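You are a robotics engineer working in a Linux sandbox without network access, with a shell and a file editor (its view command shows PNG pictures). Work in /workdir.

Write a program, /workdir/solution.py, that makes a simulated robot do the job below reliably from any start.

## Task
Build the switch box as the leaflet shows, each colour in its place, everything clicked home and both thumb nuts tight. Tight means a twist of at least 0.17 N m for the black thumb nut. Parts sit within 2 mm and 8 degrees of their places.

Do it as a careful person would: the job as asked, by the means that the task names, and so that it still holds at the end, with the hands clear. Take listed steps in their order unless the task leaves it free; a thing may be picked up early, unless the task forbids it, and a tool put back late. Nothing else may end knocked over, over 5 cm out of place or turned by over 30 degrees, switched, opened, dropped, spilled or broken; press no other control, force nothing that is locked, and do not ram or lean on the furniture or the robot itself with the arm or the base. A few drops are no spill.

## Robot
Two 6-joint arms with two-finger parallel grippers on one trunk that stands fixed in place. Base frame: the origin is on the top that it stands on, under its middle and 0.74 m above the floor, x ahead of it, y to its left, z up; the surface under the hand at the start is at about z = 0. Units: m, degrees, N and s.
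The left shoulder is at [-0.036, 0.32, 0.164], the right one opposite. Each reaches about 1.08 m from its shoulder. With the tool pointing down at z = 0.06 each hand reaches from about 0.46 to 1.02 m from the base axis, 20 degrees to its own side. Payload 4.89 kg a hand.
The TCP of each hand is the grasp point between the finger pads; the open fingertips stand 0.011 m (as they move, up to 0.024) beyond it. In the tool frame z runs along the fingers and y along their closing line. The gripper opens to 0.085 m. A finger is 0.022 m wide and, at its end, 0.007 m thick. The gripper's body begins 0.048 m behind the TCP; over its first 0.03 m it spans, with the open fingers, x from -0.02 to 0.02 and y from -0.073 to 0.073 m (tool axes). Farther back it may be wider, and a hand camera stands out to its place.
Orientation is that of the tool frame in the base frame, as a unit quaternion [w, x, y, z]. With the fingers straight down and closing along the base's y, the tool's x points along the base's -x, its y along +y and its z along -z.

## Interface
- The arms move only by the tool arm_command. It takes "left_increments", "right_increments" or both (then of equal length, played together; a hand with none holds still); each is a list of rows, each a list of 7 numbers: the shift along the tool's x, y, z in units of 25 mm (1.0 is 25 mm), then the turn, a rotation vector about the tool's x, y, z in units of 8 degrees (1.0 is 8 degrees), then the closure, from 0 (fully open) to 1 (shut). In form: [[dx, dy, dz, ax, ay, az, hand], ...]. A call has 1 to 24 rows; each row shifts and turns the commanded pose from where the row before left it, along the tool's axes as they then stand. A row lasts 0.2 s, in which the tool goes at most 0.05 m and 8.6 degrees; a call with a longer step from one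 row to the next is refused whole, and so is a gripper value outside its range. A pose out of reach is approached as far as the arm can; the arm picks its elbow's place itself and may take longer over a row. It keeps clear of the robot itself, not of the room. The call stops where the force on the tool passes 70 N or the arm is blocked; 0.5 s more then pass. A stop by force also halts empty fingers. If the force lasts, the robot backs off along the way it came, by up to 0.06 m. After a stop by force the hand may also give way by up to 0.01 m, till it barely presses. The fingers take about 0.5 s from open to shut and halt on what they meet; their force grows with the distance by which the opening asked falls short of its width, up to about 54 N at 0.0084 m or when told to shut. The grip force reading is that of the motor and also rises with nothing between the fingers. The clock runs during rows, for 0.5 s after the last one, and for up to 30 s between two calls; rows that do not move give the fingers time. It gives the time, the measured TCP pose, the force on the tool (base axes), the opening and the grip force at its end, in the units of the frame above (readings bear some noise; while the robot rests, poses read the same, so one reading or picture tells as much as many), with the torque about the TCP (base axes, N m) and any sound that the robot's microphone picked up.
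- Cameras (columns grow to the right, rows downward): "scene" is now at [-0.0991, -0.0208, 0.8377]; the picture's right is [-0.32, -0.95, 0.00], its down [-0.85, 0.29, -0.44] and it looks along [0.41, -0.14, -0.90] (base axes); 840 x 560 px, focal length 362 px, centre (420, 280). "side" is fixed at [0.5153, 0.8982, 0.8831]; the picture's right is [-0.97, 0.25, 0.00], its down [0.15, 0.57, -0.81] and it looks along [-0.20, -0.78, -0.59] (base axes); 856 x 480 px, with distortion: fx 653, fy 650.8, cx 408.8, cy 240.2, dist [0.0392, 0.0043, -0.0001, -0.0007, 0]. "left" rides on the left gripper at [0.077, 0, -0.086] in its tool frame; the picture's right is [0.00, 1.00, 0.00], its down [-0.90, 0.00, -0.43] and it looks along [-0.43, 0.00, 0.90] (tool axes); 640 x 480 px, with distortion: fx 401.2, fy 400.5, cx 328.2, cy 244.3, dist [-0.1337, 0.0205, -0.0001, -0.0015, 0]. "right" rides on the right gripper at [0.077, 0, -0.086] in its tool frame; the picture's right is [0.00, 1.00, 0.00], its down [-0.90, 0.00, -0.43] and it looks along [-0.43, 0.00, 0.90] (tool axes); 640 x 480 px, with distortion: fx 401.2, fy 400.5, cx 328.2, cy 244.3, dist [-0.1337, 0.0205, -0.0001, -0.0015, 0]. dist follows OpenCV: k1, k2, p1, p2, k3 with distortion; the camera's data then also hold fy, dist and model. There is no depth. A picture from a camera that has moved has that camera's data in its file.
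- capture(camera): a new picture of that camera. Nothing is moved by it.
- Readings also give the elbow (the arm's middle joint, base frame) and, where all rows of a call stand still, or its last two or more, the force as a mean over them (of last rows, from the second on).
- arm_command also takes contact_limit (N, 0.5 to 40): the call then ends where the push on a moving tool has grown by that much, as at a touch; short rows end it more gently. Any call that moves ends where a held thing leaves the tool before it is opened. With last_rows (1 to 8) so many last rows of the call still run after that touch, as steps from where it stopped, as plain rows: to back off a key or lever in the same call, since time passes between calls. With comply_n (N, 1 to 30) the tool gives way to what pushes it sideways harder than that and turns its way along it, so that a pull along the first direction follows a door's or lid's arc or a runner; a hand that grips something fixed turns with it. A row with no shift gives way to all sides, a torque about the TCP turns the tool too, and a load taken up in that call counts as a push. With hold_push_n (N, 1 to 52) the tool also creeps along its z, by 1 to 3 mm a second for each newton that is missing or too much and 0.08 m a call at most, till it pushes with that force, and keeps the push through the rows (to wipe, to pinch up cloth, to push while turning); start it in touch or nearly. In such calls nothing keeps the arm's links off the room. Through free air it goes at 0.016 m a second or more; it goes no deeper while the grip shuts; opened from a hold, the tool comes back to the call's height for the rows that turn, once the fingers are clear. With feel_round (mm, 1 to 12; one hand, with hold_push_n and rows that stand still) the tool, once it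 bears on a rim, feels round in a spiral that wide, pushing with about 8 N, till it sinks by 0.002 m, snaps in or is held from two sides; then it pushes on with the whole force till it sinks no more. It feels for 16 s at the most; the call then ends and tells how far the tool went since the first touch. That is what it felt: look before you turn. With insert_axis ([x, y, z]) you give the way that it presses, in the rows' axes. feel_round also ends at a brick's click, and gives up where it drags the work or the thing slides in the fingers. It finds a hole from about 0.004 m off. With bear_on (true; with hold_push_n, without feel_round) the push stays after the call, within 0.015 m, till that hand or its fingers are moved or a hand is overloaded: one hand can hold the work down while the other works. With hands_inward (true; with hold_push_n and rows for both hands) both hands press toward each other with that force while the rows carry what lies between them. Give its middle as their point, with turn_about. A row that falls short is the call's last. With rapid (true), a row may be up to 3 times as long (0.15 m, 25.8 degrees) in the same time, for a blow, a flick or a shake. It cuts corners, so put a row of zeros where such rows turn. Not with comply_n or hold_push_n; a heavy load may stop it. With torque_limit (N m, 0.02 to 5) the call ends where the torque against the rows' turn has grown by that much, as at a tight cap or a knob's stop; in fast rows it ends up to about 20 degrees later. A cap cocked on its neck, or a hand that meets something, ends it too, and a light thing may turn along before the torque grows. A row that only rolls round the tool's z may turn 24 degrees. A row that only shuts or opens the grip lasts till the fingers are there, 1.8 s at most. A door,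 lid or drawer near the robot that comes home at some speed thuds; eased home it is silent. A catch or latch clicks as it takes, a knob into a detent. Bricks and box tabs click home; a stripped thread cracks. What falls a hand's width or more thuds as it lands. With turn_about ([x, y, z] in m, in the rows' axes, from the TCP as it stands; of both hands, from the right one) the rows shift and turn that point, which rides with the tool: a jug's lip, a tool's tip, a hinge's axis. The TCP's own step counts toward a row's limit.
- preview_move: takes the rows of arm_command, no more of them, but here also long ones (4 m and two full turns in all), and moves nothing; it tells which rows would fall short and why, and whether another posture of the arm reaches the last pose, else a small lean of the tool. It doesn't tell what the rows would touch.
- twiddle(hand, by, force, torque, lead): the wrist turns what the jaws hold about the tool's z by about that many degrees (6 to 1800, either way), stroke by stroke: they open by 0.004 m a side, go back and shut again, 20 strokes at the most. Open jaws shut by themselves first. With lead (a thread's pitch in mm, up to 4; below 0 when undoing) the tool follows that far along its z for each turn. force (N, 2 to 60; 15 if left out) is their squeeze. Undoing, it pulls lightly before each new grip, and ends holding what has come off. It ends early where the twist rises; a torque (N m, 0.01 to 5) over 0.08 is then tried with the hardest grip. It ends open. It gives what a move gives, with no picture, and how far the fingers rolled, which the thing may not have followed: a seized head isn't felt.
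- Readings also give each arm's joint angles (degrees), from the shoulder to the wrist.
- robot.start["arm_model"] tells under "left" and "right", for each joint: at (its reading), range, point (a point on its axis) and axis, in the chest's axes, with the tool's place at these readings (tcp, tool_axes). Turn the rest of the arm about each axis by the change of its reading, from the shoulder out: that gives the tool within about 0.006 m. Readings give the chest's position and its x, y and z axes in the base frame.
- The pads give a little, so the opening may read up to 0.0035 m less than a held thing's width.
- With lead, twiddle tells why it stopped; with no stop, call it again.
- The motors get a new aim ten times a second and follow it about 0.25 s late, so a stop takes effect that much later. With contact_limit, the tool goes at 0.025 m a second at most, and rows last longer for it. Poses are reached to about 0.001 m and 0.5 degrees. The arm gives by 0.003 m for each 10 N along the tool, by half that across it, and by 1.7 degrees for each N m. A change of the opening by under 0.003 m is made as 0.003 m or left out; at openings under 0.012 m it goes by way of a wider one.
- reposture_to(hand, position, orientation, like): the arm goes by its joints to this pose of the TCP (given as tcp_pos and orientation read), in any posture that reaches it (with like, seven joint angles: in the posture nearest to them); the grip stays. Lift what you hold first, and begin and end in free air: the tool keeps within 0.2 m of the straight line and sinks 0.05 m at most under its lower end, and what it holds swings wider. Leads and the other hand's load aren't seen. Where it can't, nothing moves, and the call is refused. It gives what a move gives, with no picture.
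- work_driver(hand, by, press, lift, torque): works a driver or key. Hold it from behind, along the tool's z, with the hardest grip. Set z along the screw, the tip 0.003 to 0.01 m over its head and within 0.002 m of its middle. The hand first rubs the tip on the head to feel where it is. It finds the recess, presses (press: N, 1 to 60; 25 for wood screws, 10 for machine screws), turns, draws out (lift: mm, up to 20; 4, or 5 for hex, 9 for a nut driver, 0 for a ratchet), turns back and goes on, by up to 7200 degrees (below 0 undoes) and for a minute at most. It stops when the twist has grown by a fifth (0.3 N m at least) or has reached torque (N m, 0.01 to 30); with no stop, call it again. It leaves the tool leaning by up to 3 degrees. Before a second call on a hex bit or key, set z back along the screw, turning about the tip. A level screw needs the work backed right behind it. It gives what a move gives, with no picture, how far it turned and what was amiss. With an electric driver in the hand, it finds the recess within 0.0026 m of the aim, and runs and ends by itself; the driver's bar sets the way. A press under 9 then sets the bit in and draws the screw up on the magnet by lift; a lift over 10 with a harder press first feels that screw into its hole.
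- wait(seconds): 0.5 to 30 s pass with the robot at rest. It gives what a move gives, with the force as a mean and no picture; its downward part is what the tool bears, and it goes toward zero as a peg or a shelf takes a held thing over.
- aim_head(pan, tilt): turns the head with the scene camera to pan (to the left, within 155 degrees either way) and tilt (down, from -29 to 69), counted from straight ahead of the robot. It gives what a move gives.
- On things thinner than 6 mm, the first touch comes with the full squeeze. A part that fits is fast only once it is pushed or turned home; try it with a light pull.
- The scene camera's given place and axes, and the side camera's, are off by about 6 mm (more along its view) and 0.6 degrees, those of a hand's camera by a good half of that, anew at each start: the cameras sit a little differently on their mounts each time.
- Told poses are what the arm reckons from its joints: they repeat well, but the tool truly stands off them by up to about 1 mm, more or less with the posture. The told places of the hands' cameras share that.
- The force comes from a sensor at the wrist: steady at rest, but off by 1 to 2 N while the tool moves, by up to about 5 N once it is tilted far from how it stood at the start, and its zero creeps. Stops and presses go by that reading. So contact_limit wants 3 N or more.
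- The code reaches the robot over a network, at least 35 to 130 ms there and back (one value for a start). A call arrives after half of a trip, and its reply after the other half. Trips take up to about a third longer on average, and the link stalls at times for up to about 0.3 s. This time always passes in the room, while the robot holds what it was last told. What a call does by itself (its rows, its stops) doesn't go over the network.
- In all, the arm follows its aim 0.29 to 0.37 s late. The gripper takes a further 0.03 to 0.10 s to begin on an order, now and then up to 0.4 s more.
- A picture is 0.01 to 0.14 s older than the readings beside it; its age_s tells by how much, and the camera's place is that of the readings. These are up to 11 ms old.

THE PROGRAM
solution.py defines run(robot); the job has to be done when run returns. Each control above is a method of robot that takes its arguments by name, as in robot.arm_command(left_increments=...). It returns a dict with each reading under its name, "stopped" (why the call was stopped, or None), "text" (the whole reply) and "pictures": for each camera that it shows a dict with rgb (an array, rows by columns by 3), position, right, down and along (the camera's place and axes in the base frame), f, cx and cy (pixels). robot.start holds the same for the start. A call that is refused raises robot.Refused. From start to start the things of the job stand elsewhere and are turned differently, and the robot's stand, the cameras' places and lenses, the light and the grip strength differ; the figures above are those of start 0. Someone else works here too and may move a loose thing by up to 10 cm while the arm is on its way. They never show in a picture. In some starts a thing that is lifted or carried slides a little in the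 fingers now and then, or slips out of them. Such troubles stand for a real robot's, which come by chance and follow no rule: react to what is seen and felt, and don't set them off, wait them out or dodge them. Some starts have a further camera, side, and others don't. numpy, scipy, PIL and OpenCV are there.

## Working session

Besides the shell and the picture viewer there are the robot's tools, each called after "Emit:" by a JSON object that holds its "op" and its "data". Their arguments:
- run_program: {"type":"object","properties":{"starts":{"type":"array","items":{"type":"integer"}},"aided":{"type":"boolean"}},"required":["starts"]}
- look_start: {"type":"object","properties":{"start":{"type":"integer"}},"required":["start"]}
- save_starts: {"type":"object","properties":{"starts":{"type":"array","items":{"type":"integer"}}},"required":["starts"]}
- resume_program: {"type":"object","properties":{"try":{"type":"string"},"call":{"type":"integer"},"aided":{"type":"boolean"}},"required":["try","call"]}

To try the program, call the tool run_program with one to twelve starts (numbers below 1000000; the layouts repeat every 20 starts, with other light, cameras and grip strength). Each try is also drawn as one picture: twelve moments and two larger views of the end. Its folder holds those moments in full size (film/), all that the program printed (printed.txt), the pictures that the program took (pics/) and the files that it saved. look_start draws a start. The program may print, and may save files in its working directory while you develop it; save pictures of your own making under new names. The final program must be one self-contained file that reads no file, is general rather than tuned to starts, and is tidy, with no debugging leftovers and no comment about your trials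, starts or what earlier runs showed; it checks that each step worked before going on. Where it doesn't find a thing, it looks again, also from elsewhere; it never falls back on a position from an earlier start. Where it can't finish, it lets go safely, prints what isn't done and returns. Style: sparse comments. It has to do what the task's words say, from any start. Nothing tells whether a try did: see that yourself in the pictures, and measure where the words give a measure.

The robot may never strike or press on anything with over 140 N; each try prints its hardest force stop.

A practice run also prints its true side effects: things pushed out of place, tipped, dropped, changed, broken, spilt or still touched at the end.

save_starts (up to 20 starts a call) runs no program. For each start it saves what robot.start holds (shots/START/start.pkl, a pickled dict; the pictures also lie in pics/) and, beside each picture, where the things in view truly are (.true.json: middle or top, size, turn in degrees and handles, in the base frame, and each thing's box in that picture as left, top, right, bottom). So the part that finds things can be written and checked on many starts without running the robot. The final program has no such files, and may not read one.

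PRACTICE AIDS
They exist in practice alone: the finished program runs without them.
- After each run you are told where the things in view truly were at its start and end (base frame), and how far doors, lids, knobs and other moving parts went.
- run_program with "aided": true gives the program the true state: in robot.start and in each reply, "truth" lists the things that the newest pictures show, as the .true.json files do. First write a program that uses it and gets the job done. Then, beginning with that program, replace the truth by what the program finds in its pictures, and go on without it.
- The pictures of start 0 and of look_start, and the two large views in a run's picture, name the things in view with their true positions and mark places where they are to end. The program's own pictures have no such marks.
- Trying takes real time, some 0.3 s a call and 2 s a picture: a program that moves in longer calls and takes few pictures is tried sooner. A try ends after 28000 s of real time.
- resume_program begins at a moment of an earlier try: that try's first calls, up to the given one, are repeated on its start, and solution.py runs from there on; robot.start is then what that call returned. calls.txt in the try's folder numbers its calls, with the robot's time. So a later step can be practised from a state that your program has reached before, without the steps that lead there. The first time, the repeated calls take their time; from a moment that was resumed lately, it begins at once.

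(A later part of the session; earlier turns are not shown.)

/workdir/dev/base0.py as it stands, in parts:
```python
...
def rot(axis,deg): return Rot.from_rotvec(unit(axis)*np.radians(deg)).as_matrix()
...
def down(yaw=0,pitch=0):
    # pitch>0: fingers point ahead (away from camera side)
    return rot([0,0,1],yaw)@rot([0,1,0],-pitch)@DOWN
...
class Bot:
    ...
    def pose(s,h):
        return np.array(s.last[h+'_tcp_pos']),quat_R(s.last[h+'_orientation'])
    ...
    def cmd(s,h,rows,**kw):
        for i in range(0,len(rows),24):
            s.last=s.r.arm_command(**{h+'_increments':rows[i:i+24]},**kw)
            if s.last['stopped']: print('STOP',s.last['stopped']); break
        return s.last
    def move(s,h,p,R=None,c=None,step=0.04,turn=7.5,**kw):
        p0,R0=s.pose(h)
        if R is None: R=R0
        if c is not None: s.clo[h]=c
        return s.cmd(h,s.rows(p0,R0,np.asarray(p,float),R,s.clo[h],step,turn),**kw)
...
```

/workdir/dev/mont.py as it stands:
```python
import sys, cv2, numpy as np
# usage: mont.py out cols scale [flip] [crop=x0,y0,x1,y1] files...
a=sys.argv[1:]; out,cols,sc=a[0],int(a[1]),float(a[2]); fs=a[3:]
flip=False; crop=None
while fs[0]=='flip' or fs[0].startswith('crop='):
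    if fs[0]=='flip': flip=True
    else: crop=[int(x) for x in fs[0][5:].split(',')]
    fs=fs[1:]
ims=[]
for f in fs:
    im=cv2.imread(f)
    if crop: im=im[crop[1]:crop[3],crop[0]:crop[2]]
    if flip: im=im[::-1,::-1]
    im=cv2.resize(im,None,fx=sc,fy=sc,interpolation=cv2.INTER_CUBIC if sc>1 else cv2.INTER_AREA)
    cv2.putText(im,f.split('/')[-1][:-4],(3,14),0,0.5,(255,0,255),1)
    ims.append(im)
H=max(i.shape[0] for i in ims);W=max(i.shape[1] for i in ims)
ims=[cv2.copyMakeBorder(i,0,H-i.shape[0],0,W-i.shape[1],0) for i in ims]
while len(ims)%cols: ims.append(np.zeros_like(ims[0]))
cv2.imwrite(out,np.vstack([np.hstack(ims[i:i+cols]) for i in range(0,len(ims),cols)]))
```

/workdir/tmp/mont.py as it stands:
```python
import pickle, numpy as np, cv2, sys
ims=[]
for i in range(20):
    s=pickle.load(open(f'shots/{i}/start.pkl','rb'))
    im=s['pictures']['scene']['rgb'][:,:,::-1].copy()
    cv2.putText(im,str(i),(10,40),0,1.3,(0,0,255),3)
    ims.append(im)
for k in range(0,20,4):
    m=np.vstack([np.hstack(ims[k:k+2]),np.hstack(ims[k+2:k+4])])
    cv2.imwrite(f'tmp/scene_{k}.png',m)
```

Emit:
{"op": "run_program", "data": {"starts": [14]}}

```text
start 14: the program ran to its end; ended at 69 s after 77 calls; force stops 0; side effects: none; picture: runs/004_start14/film.png
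truly, at the start (base frame, m): steel chassis middle [0.305, 0.14, 0.036], turned -90.0 degrees; grey cover middle [0.419, 0.279, 0.028], turned -70.0 degrees; brown blade fuse middle [0.446, 0.12, 0.002], turned -12.0 degrees; red blade fuse middle [0.202, 0.201, 0.002], turned -5.0 degrees; yellow blade fuse middle [0.402, -0.089, 0.002], turned 131.0 degrees; plug-in relay middle [0.333, -0.016, 0.008], turned -94.0 degrees; black thumb nut middle [0.199, -0.16, 0.008], turned -56.0 degrees; black thumb nut middle [0.219, 0.015, 0.008], turned 175.0 degrees; panel voltmeter middle [0.446, -0.03, 0.011], turned -78.0 degrees; red rocker switch middle [0.142, -0.075, 0.007], turned -5.0 degrees; green rocker switch middle [0.215, -0.109, 0.007], turned 102.0 degrees; yellow rocker switch middle [0.4, 0.067, 0.007], turned -135.0 degrees; blue rocker switch middle [0.397, 0.023, 0.007], turned 7.0 degrees; red pilot lamp middle [0.371, 0.122, 0.006], turned -172.0 degrees; green pilot lamp middle [0.293, -0.016, 0.006], turned 27.0 degrees; yellow pilot lamp middle [0.453, -0.136, 0.006], turned 117.0 degrees
truly, at the end (base frame, m): steel chassis middle [0.305, 0.14, 0.036], turned -90.0 degrees; grey cover middle [0.418, 0.281, 0.028], turned -70.0 degrees; brown blade fuse middle [0.446, 0.12, 0.002], turned -12.0 degrees; red blade fuse middle [0.202, 0.201, 0.002], turned -5.0 degrees; blue blade fuse middle [0.149, -0.288, 0.002], turned -76.0 degrees; yellow blade fuse middle [0.402, -0.089, 0.002], turned 131.0 degrees; plug-in relay middle [0.333, -0.016, 0.008], turned -94.0 degrees; black thumb nut middle [0.199, -0.16, 0.008], turned -56.0 degrees; black thumb nut middle [0.219, 0.015, 0.008], turned 175.0 degrees; panel voltmeter middle [0.446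, -0.03, 0.011], turned -78.0 degrees; red rocker switch middle [0.142, -0.075, 0.007], turned -5.0 degrees; green rocker switch middle [0.215, -0.109, 0.007], turned 102.0 degrees; yellow rocker switch middle [0.4, 0.067, 0.007], turned -135.0 degrees; blue rocker switch middle [0.397, 0.023, 0.007], turned 7.0 degrees; red pilot lamp middle [0.371, 0.122, 0.006], turned -172.0 degrees; green pilot lamp middle [0.293, -0.016, 0.006], turned 27.0 degrees
clock: 69.2
left_tcp_pos: [0.3422, -0.1401, 0.119]
left_orientation: [-0.22, 0.0, 0.976, 0.002]
left_wrist_force: [-0.4, 0.2, 0.5]
left_moment: [-0.08, -0.06, 0.05]
left_grip_width: 0.0851
left_finger_force: 0.1
left_joint angles: [44.1, 30.4, 0.0, 83.7, 95.2, 72.8, 41.2]
left_elbow: [0.21, 0.2652, 0.5309]
right_tcp_pos: [0.5453, -0.2402, 0.2782]
right_orientation: [0.0, 0.0, 1.0, 0.0]
right_wrist_force: [0.4, 0.3, 0.1]
right_moment: [-0.06, 0.05, 0.0]
right_grip_width: 0.0851
right_finger_force: 0.1
right_joint angles: [5.3, 1.9, 0.0, 98.2, 100.1, 90.0, 5.4]
right_elbow: [0.0729, -0.4119, 0.5888]
left joints allow a turn about the tool's z of: [210.0, -130.0]
chest position: [0.0, 0.0, 0.164]
chest axes: [[1.0, 0.0, 0.0], [0.0, 1.0, 0.0], [0.0, 0.0, 1.0]]
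head pan, tilt: [-5.3, 64.5]
```

```bash
cd /workdir; P=runs/004_start14/pics; L=($(ls $P/*_left.png)); echo ${#L[@]}; python3 dev/mont.py tmp/m.png 3 1.8 flip crop=150,20,500,370 ${L[2]} ${L[3]} ${L[10]} ${L[9]} ${L[7]} ${L[6]}; python3 dev/mont.py tmp/m2.png 3 1 flip ${L[11]} ${L[12]} ${L[13]} ${L[16]} ${L[15]} ${L[17]} ${L[18]} ${L[20]} ${L[21]}
```

```text
37
```

View /workdir/tmp/m.png

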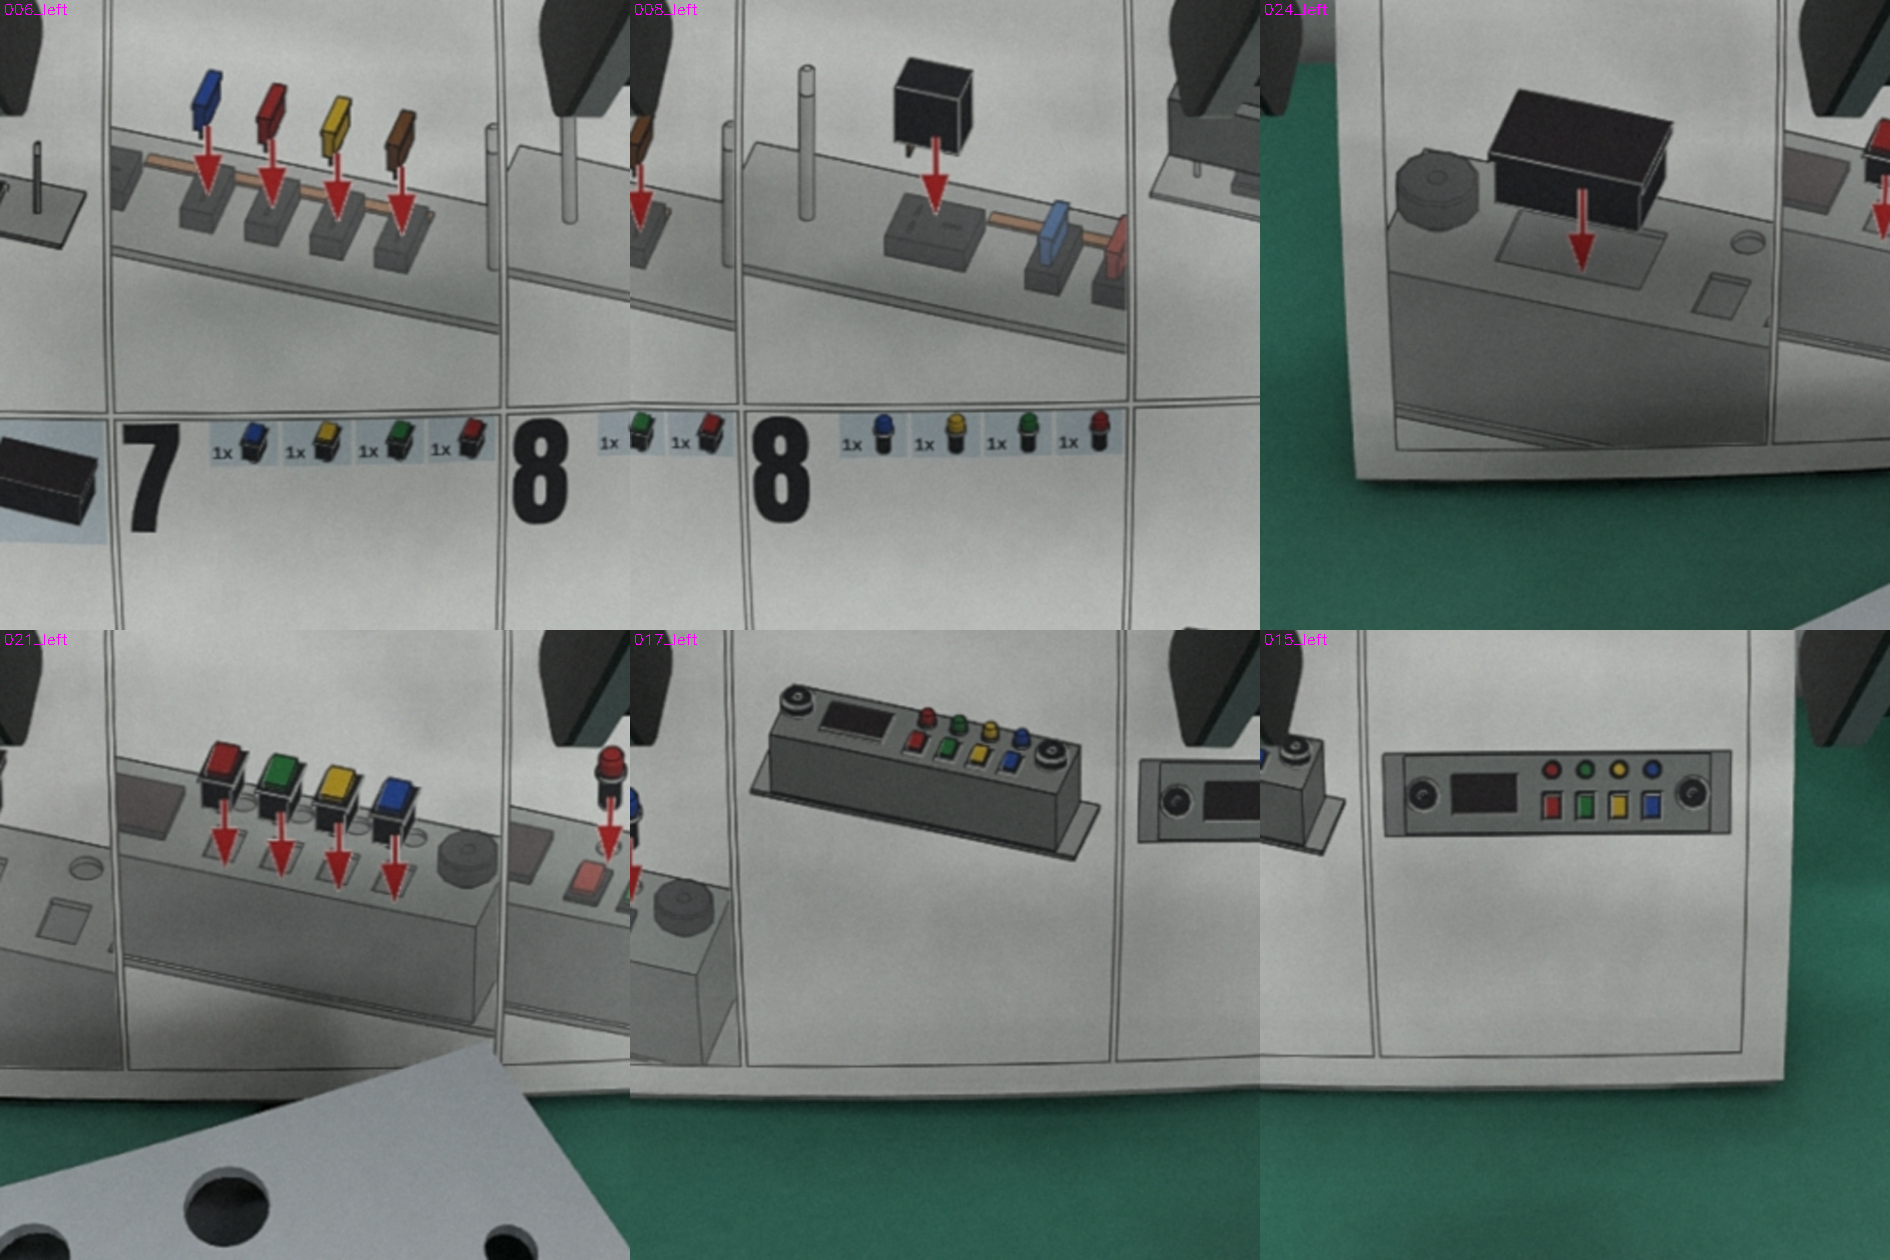

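View /workdir/tmp/m2.png

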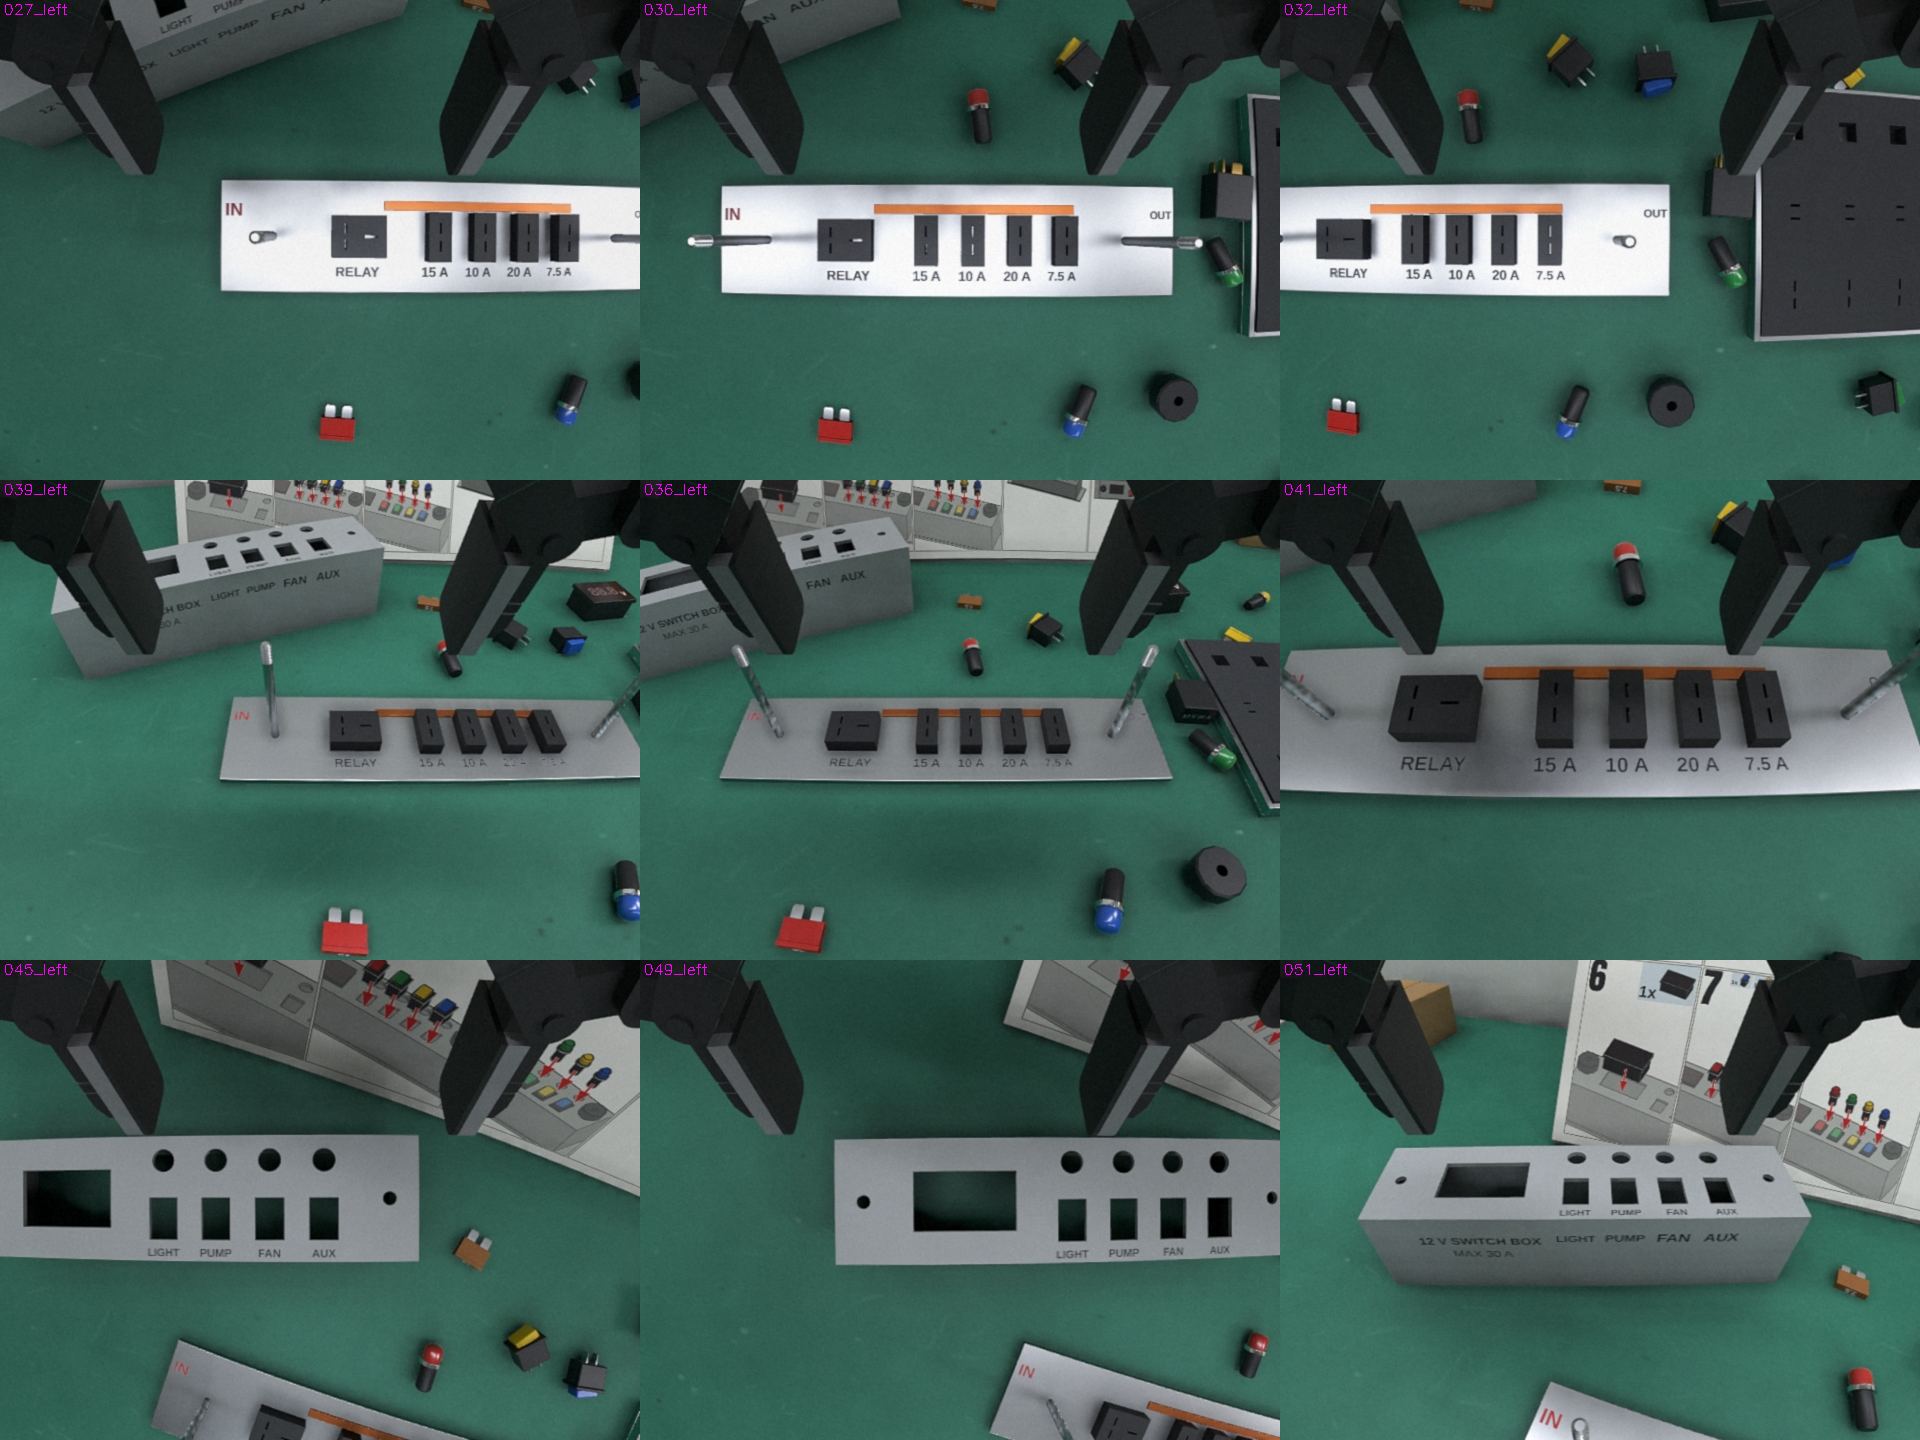

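```bash
cd /workdir; P=runs/004_start14/pics; L=($(ls $P/*_left.png)); python3 dev/mont.py tmp/m.png 5 2.7 flip crop=258,174,398,314 ${L[@]:22:14}; python3 dev/mont.py tmp/m2.png 1 1.5 flip ${L[36]}
```

```text
(no output)
```

View /workdir/tmp/m.png

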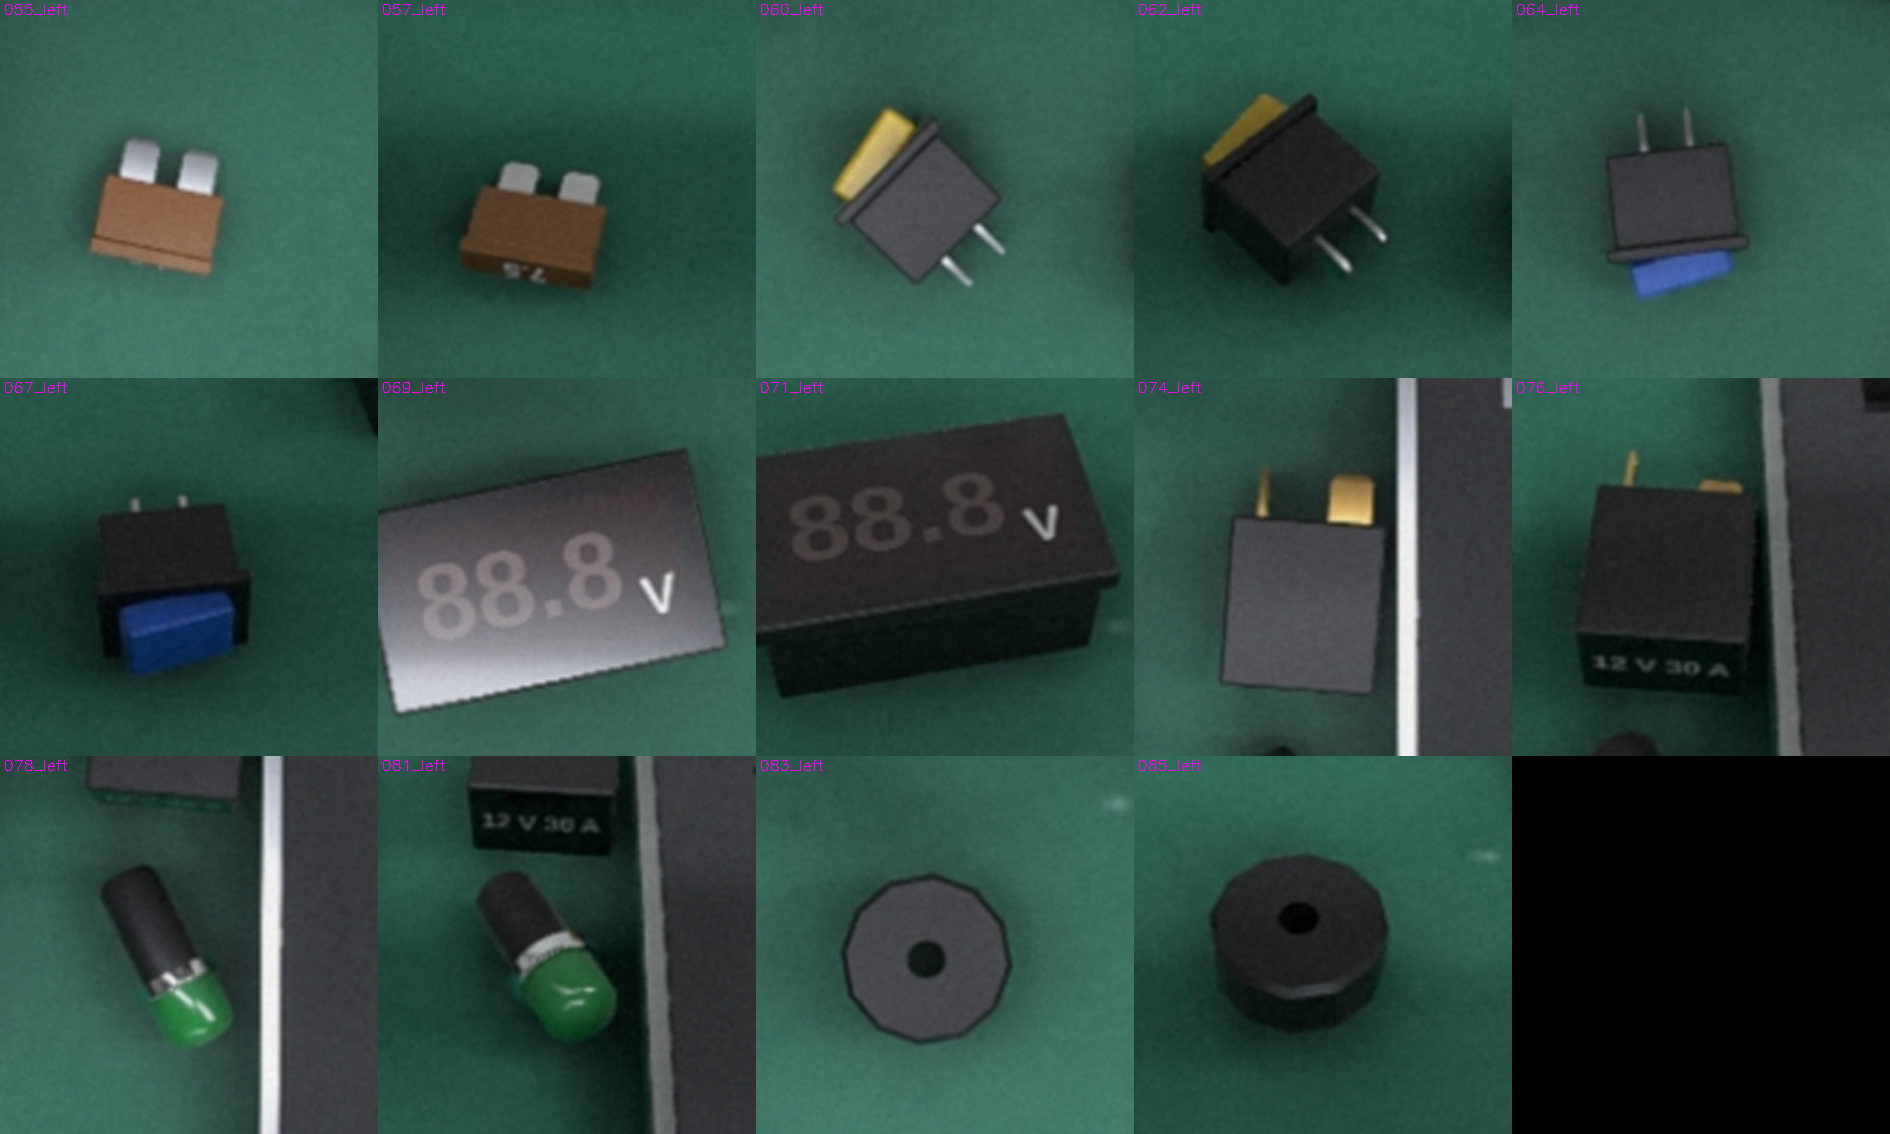

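View /workdir/tmp/m2.png

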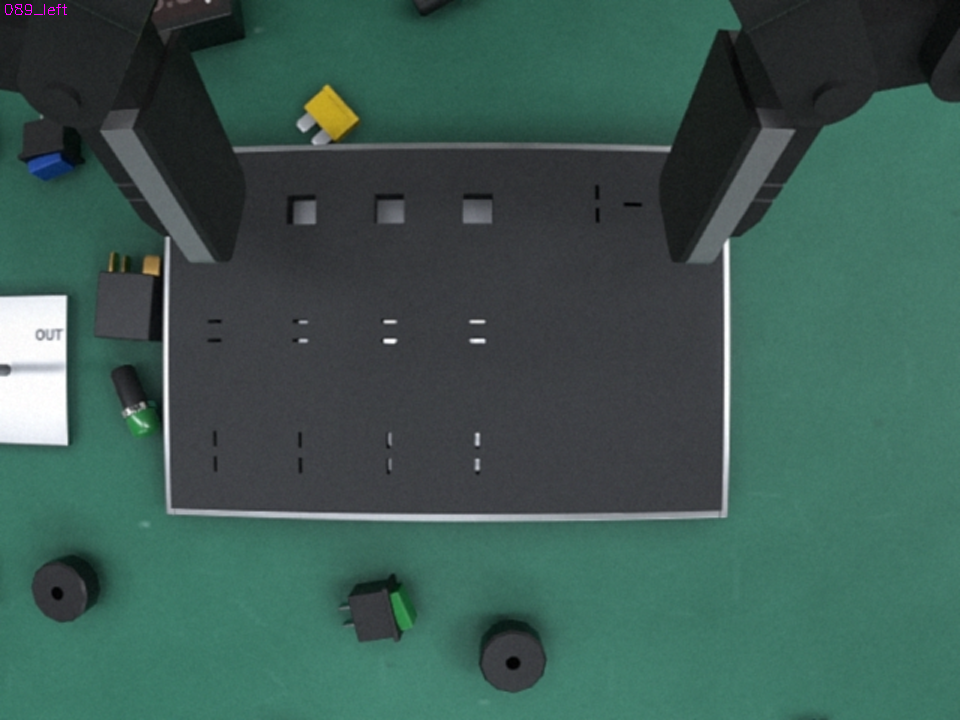

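```bash
cd /workdir; cat dev/base0.py > solution.py; cat >> solution.py <<'EOF'
np.set_printoptions(precision=4,suppress=True,linewidth=160)
def err(b,h,p,R):
    p1,R1=b.pose(h); return ((p1-p)*1000).round(2),np.degrees(Rot.from_matrix(R1@R.T).as_rotvec()).round(2)
def run(robot):
    b=Bot(robot)
    h='left'
    t=time.time()
    P=np.array([0.2,0.3,0.1]);R=down(180-45,0)
    P=np.array([0.3,0.34,0.15]);R=down(0,0)
    b.move(h,P,R); print('big',err(b,h,P,R))
    for i in range(2):
        b.cmd(h,[[0]*7]*2); print('zero',err(b,h,P,R))
    for i in range(3):
        b.move(h,P,R); print('corr',err(b,h,P,R))
    for d in ([0.3,0,0],[0.3,0,0],[0.3,0,0],[-0.3,0,0],[-0.3,0,0],[0,0.3,0],[0,0.3,0],[0,-0.3,0],[0,-.3,0],[0,0,0.5],[0,0,-0.5]):
        p0,R0=b.pose(h)
        b.cmd(h,[[d[0]/25,d[1]/25,d[2]/25,0,0,0,0]]); print(d,err(b,h,p0,R0))
    h='right'
    b.move(h,[0.42,-0.3,0.1],down(0,0))
    for c in (0,0.3,0.5,0.6,0.7,0.75,0.8,0.85,0.9,0.95,1):
        b.move(h,[0.42,-0.3,0.035],down(0,0),c=c)
        b.cmd(h,[[0,0,0,0,0,0,c]])
        r=b.cmd(h,[[0,0,0.2,0,0,0,c]]*7,contact_limit=4)
        print(c,r[h+'_grip_width'],r[h+'_finger_force'],r[h+'_tcp_pos'],r[h+'_wrist_force'])
        b.move(h,[0.42,-0.3,0.035],down(0,0))
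    print(r['text'])
    print('time',time.time()-t)
    b.move(h,[0.3,-0.2,0.2],down(0,0),c=0.78)
    RA=rot([1,0,0],45)@down(-90,0); RB=rot([1,0,0],-45)@down(0,0)
    print(RA,RB)
    H=np.array([0.3,-0.05,0.18])
    b.move('right',H-RA[:,2]*0.022,RA)
    print(b.last['text'])
    b.move('left',H-RB[:,2]*0.1,RB,c=0.7)
    for d in (0.06,0.05,0.045,0.04,0.036,0.033,0.03):
        r=b.move('left',H-RB[:,2]*d,RB,contact_limit=5)
        print(d,err(b,'left',H-RB[:,2]*d,RB),r['left_wrist_force'],r['text'][:200] if r['stopped'] else '')
        if d in (0.06,0.036):
            for c in ('left','right','side','scene'): robot.capture(camera=c)
    print(b.last['text'])
    print('time',time.time()-t)
EOF
```

```text
(no output)
```

Emit:
{"op": "run_program", "data": {"starts": [14]}}

```text
start 14: the program ran to its end; ended at 90 s after 80 calls; force stops 0; side effects: none; picture: runs/005_start14/film.png
truly, at the start (base frame, m): steel chassis middle [0.305, 0.14, 0.036], turned -90.0 degrees; grey cover middle [0.419, 0.279, 0.028], turned -70.0 degrees; brown blade fuse middle [0.446, 0.12, 0.002], turned -12.0 degrees; red blade fuse middle [0.202, 0.201, 0.002], turned -5.0 degrees; yellow blade fuse middle [0.402, -0.089, 0.002], turned 131.0 degrees; plug-in relay middle [0.333, -0.016, 0.008], turned -94.0 degrees; black thumb nut middle [0.199, -0.16, 0.008], turned -56.0 degrees; black thumb nut middle [0.219, 0.015, 0.008], turned 175.0 degrees; panel voltmeter middle [0.446, -0.03, 0.011], turned -78.0 degrees; red rocker switch middle [0.142, -0.075, 0.007], turned -5.0 degrees; green rocker switch middle [0.215, -0.109, 0.007], turned 102.0 degrees; yellow rocker switch middle [0.4, 0.067, 0.007], turned -135.0 degrees; blue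 rocker switch middle [0.397, 0.023, 0.007], turned 7.0 degrees; red pilot lamp middle [0.371, 0.122, 0.006], turned -172.0 degrees; green pilot lamp middle [0.293, -0.016, 0.006], turned 27.0 degrees; yellow pilot lamp middle [0.453, -0.136, 0.006], turned 117.0 degrees
truly, at the end (base frame, m): steel chassis middle [0.305, 0.14, 0.036], turned -90.0 degrees; grey cover middle [0.419, 0.279, 0.028], turned -70.0 degrees; brown blade fuse middle [0.446, 0.12, 0.002], turned -12.0 degrees; red blade fuse middle [0.202, 0.201, 0.002], turned -5.0 degrees; blue blade fuse middle [0.149, -0.288, 0.002], turned -76.0 degrees; yellow blade fuse middle [0.402, -0.089, 0.002], turned 131.0 degrees; plug-in relay middle [0.333, -0.016, 0.008], turned -94.0 degrees; black thumb nut middle [0.199, -0.16, 0.008], turned -56.0 degrees; black thumb nut middle [0.219, 0.015, 0.008], turned 175.0 degrees; panel voltmeter middle [0.446, -0.03, 0.011], turned -78.0 degrees; red rocker switch middle [0.142, -0.075, 0.007], turned -5.0 degrees; green rocker switch middle [0.215, -0.109, 0.007], turned 102.0 degrees; yellow rocker switch middle [0.4, 0.067, 0.007], turned -135.0 degrees; blue rocker switch middle [0.397, 0.023, 0.007], turned 7.0 degrees; red pilot lamp middle [0.371, 0.122, 0.006], turned -172.0 degrees; green pilot lamp middle [0.293, -0.016, 0.006], turned 27.0 degrees
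t_tcp_pos: [0.3002, -0.0649, 0.1956]
right_orientation: [-0.273, 0.654, 0.653, 0.268]
right_wrist_force: [-1.3, 0.3, 1.2]
right_moment: [-0.11, -0.25, -0.04]
right_grip_width: 0.0189
right_finger_force: 0.0
right_joint angles: [11.0, -21.7, 0.0, 144.1, 132.8, 46.0, 105.3]
right_elbow: [-0.0962, -0.4431, 0.559]
right joints allow a turn about the tool's z of: [70.0, -280.0]
chest position: [0.0, 0.0, 0.164]
chest axes: [[1.0, 0.0, 0.0], [0.0, 1.0, 0.0], [0.0, 0.0, 1.0]]
head pan, tilt: [-5.3, 64.5]
0.06 (array([ 0.5 , -0.13,  0.87]), array([-0.03,  0.04,  0.11])) [0.7, -2.5, 3.5] 
0.05 (array([-0.1 ,  0.14,  0.04]), array([-0.03,  0.  ,  0.  ])) [0.6, -2.2, 2.7] 
0.045 (array([ 0.9 , -0.52, -0.32]), array([-0.03,  0.04,  0.11])) [0.6, -2.4, 2.9] 
0.04 (array([-0.5 , -0.18,  0.02]), array([-0.03,  0.  ,  0.  ])) [0.7, -2.4, 2.8] 
0.036 (array([ 0.  ,  0.44, -0.56]), array([-0.03,  0.  ,  0.  ])) [0.9, -2.2, 3.0] 
0.033 (array([0.  , 0.97, 1.07]), array([-0.03,  0.04,  0.11])) [0.3, 0.2, 3.8] 
STOP stopped in row 1 (left hand): the force on the tool changed by as much as was asked (hand on the other arm); the commanded pose now lies on the row's line, as far along as the tool got
0.03 (array([0.  , 1.89, 2.39]), array([-0.18, -0.34, -0.23])) [0.4, -1.8, 3.1] clock: 90.2
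left_tcp_pos: [0.3, -0.0269, 0.2036]
left_orientation: [0.002, 0.003, 0.923, -0.384]
left_wrist_force: [0.4, -1.8, 3.1]
left_moment: [0.56, 0.03, -0.14]
left_grip_width: 0.0255
left_finger
clock: 90.2
left_tcp_pos: [0.3, -0.0269, 0.2036]
left_orientation: [0.002, 0.003, 0.923, -0.384]
left_wrist_force: [0.4, -1.8, 3.1]
left_moment: [0.56, 0.03, -0.14]
left_grip_width: 0.0255
left_finger_force: 0.1
left_joint angles: [27.4, -6.7, 0.0, 137.1, 155.1, 50.9, 35.8]
left_elbow: [0.013, 0.4372, 0.5861]
right_tcp_pos: [0.3, -0.0667, 0.1945]
right_orientation: [-0.274, 0.653, 0.653, 0.269]
right_wrist_force: [-0.7, -0.3, 0.5]
right_moment: [-0.08, -0.19, 0.02]
right_grip_width: 0.0189
right_finger_force: 0.1
right_joint angles: [10.7, -21.8, 0.0, 144.3, 132.7, 45.8, 104.9]
right_elbow: [-0.0972, -0.4422, 0.559]
left joints allow a turn about the tool's z of: [210.0, -140.0]
chest position: [0.0, 0.0, 0.164]
chest axes: [[1.0, 0.0, 0.0], [0.0, 1.0, 0.0], [0.0, 0.0, 1.0]]
head pan, tilt: [-5.3, 64.5]
stopped in row 1 (left hand): the force on the tool changed by as much as was asked (hand on the other arm); the commanded pose now lies on the row's line, as far along as the tool got
time 52.82519316673279
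```

```bash
cd /workdir; cat $(ls -d runs/* | tail -1)/printed.txt | head -75; ls $(ls -d runs/* | tail -1)/pics
```

```text
big (array([-0.3, -0.1, -0.2]), array([-0.11, -0.23,  0.  ]))
zero (array([-0.1, -0.1, -0.1]), array([0., 0., 0.]))
zero (array([-0.1, -0.1, -0.1]), array([0., 0., 0.]))
corr (array([-0.1, -0.1, -0.1]), array([0., 0., 0.]))
corr (array([-0.1, -0.1, -0.1]), array([0., 0., 0.]))
corr (array([-0.1, -0.1, -0.1]), array([0., 0., 0.]))
[0.3, 0, 0] (array([0.1, 0.1, 0.8]), array([0., 0., 0.]))
[0.3, 0, 0] (array([0., 0., 0.]), array([0., 0., 0.]))
[0.3, 0, 0] (array([0., 0., 0.]), array([0., 0., 0.]))
[-0.3, 0, 0] (array([0., 0., 0.]), array([0., 0., 0.]))
[-0.3, 0, 0] (array([0., 0., 0.]), array([0., 0., 0.]))
[0, 0.3, 0] (array([0. , 0.7, 0. ]), array([0., 0., 0.]))
[0, 0.3, 0] (array([0. , 0.1, 0. ]), array([0., 0., 0.]))
[0, -0.3, 0] (array([0., 0., 0.]), array([0., 0., 0.]))
[0, -0.3, 0] (array([-0.1, -1. ,  0.2]), array([0., 0., 0.]))
[0, 0, 0.5] (array([ 0. ,  0.2, -1.2]), array([0., 0., 0.]))
[0, 0, -0.5] (array([-0.2, -0.3,  1.1]), array([0., 0., 0.]))
STOP stopped in row 7 (right hand): the force on the tool changed by as much as was asked; the commanded pose now lies on the row's line, as far along as the tool got
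0 0.0851 0.1 [0.419, -0.2998, 0.0111] [0.2, 0.5, 0.7]
STOP stopped in row 5 (right hand): the force on the tool changed by as much as was asked; the commanded pose now lies on the row's line, as far along as the tool got
0.3 0.057 0.0 [0.4203, -0.3002, 0.0199] [-1.2, 0.0, 5.1]
STOP stopped in row 5 (right hand): the force on the tool changed by as much as was asked; the commanded pose now lies on the row's line, as far along as the tool got
0.5 0.0429 0.1 [0.4205, -0.3001, 0.0223] [0.0, 0.5, 1.8]
STOP stopped in row 5 (right hand): the force on the tool changed by as much as was asked; the commanded pose now lies on the row's line, as far along as the tool got
0.6 0.0337 0.1 [0.4208, -0.3002, 0.0234] [0.3, 0.9, 1.4]
STOP stopped in row 4 (right hand): the force on the tool changed by as much as was asked; the commanded pose now lies on the row's line, as far along as the tool got
0.7 0.0255 0.0 [0.4203, -0.3, 0.024] [0.7, 1.0, 1.6]
STOP stopped in row 5 (right hand): the force on the tool changed by as much as was asked; the commanded pose now lies on the row's line, as far along as the tool got
0.75 0.0207 0.0 [0.4203, -0.3001, 0.0243] [0.5, 0.6, 1.4]
STOP stopped in row 4 (right hand): the force on the tool changed by as much as was asked; the commanded pose now lies on the row's line, as far along as the tool got
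0.8 0.0166 0.1 [0.421, -0.2992, 0.0244] [0.7, 0.3, 1.8]
STOP stopped in row 4 (right hand): the force on the tool changed by as much as was asked; the commanded pose now lies on the row's line, as far along as the tool got
0.85 0.0129 0.0 [0.4201, -0.3002, 0.0246] [0.4, 0.4, 1.7]
STOP stopped in row 4 (right hand): the force on the tool changed by as much as was asked; the commanded pose now lies on the row's line, as far along as the tool got
0.9 0.0078 0.0 [0.4203, -0.299, 0.0247] [0.6, 0.8, 1.2]
STOP stopped in row 4 (right hand): the force on the tool changed by as much as was asked; the commanded pose now lies on the row's line, as far along as the tool got
0.95 0.0041 0.0 [0.4203, -0.3003, 0.0244] [0.4, 0.3, 1.4]
STOP stopped in row 4 (right hand): the force on the tool changed by as much as was asked; the commanded pose now lies on the row's line, as far along as the tool got
1 0.0 38.3 [0.4203, -0.3002, 0.0241] [0.0, 0.1, 1.5]
clock: 72.2
left_tcp_pos: [0.2997, 0.3398, 0.1507]
left_orientation: [0.0, 0.0, 1.0, 0.0]
left_wrist_force: [0.0, -0.5, 0.1]
left_moment: [0.06, -0.01, 0.02]
left_grip_width: 0.0851
left_finger_force: 0.1
left_joint angles: [-13.5, -38.3, 0.0, 143.8, 105.6, 90.0, -13.6]
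left_elbow: [-0.1938, 0.3521, 0.4981]
right_tcp_pos: [0.4203, -0.3002, 0.0241]
right_orientation: [0.0, 0.0, 1.0, 0.0]
right_wrist_force: [0.0, 0.1, 1.5]
right_moment: [-0.02, 0.03, -0.01]
right_grip_width: 0.0
right_finger_force: 38.3
right_joint angles: [-2.3, 4.2, 0.0, 140.9, 145.1, 90.0, -2.3]
right_elbow: [0.0921, -0.414, 0.588]
right joints allow a turn about the tool's z of: [170.0, -170.0]
chest position: [0.0, 0.0, 0.164]
chest axes: [[1.0, 0.0, 0.0], [0.0, 1.0, 0.0], [0.0, 0.0, 1.0]]
head pan, tilt: [-5.3, 64.5]
stopped in row 4 (right hand): the force on the tool changed by as much as was asked; the commanded pose now lies on the row's line, as far along as the tool got
time 39.47496008872986
[[-0.      1.      0.    ]
 [ 0.7071  0.      0.7071]
 [ 0.7071  0.     -0.7071]] [[-1.      0.      0.    ]
 [ 0.      0.7071 -0.7071]
 [ 0.     -0.7071 -0.7071]]
clock: 78.6
left_tcp_pos: [0.2997, 0.3397, 0.1507]
left_orientation: [0.0, 0.0, 1.0, 0.0]
left_wrist_force: [0.1, -0.6, -0.1]
left_moment: [0.07, 0.01, 0.02]
left_grip_width: 0.0851
left_finger_force: 0.1
left_joint angles: [-13.5, -38.3, 0.0, 143.8, 105.5, 90.0, -13.6]
000_left.json
000_left.png
000_right.json
000_right.png
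000_scene.json
000_scene.png
000_side.json
000_side.png
080_left.json
080_left.png
081_right.json
081_right.png
083_side.json
083_side.png
084_scene.json
084_scene.png
089_left.json
089_left.png
090_right.json
090_right.png
091_side.json
091_side.png
092_scene.json
092_scene.png
```

```bash
cd /workdir; P=runs/005_start14/pics; python3 dev/mont.py tmp/m.png 2 1 $P/089_left.png $P/090_right.png $P/091_side.png $P/092_scene.png
```

```text
(no output)
```

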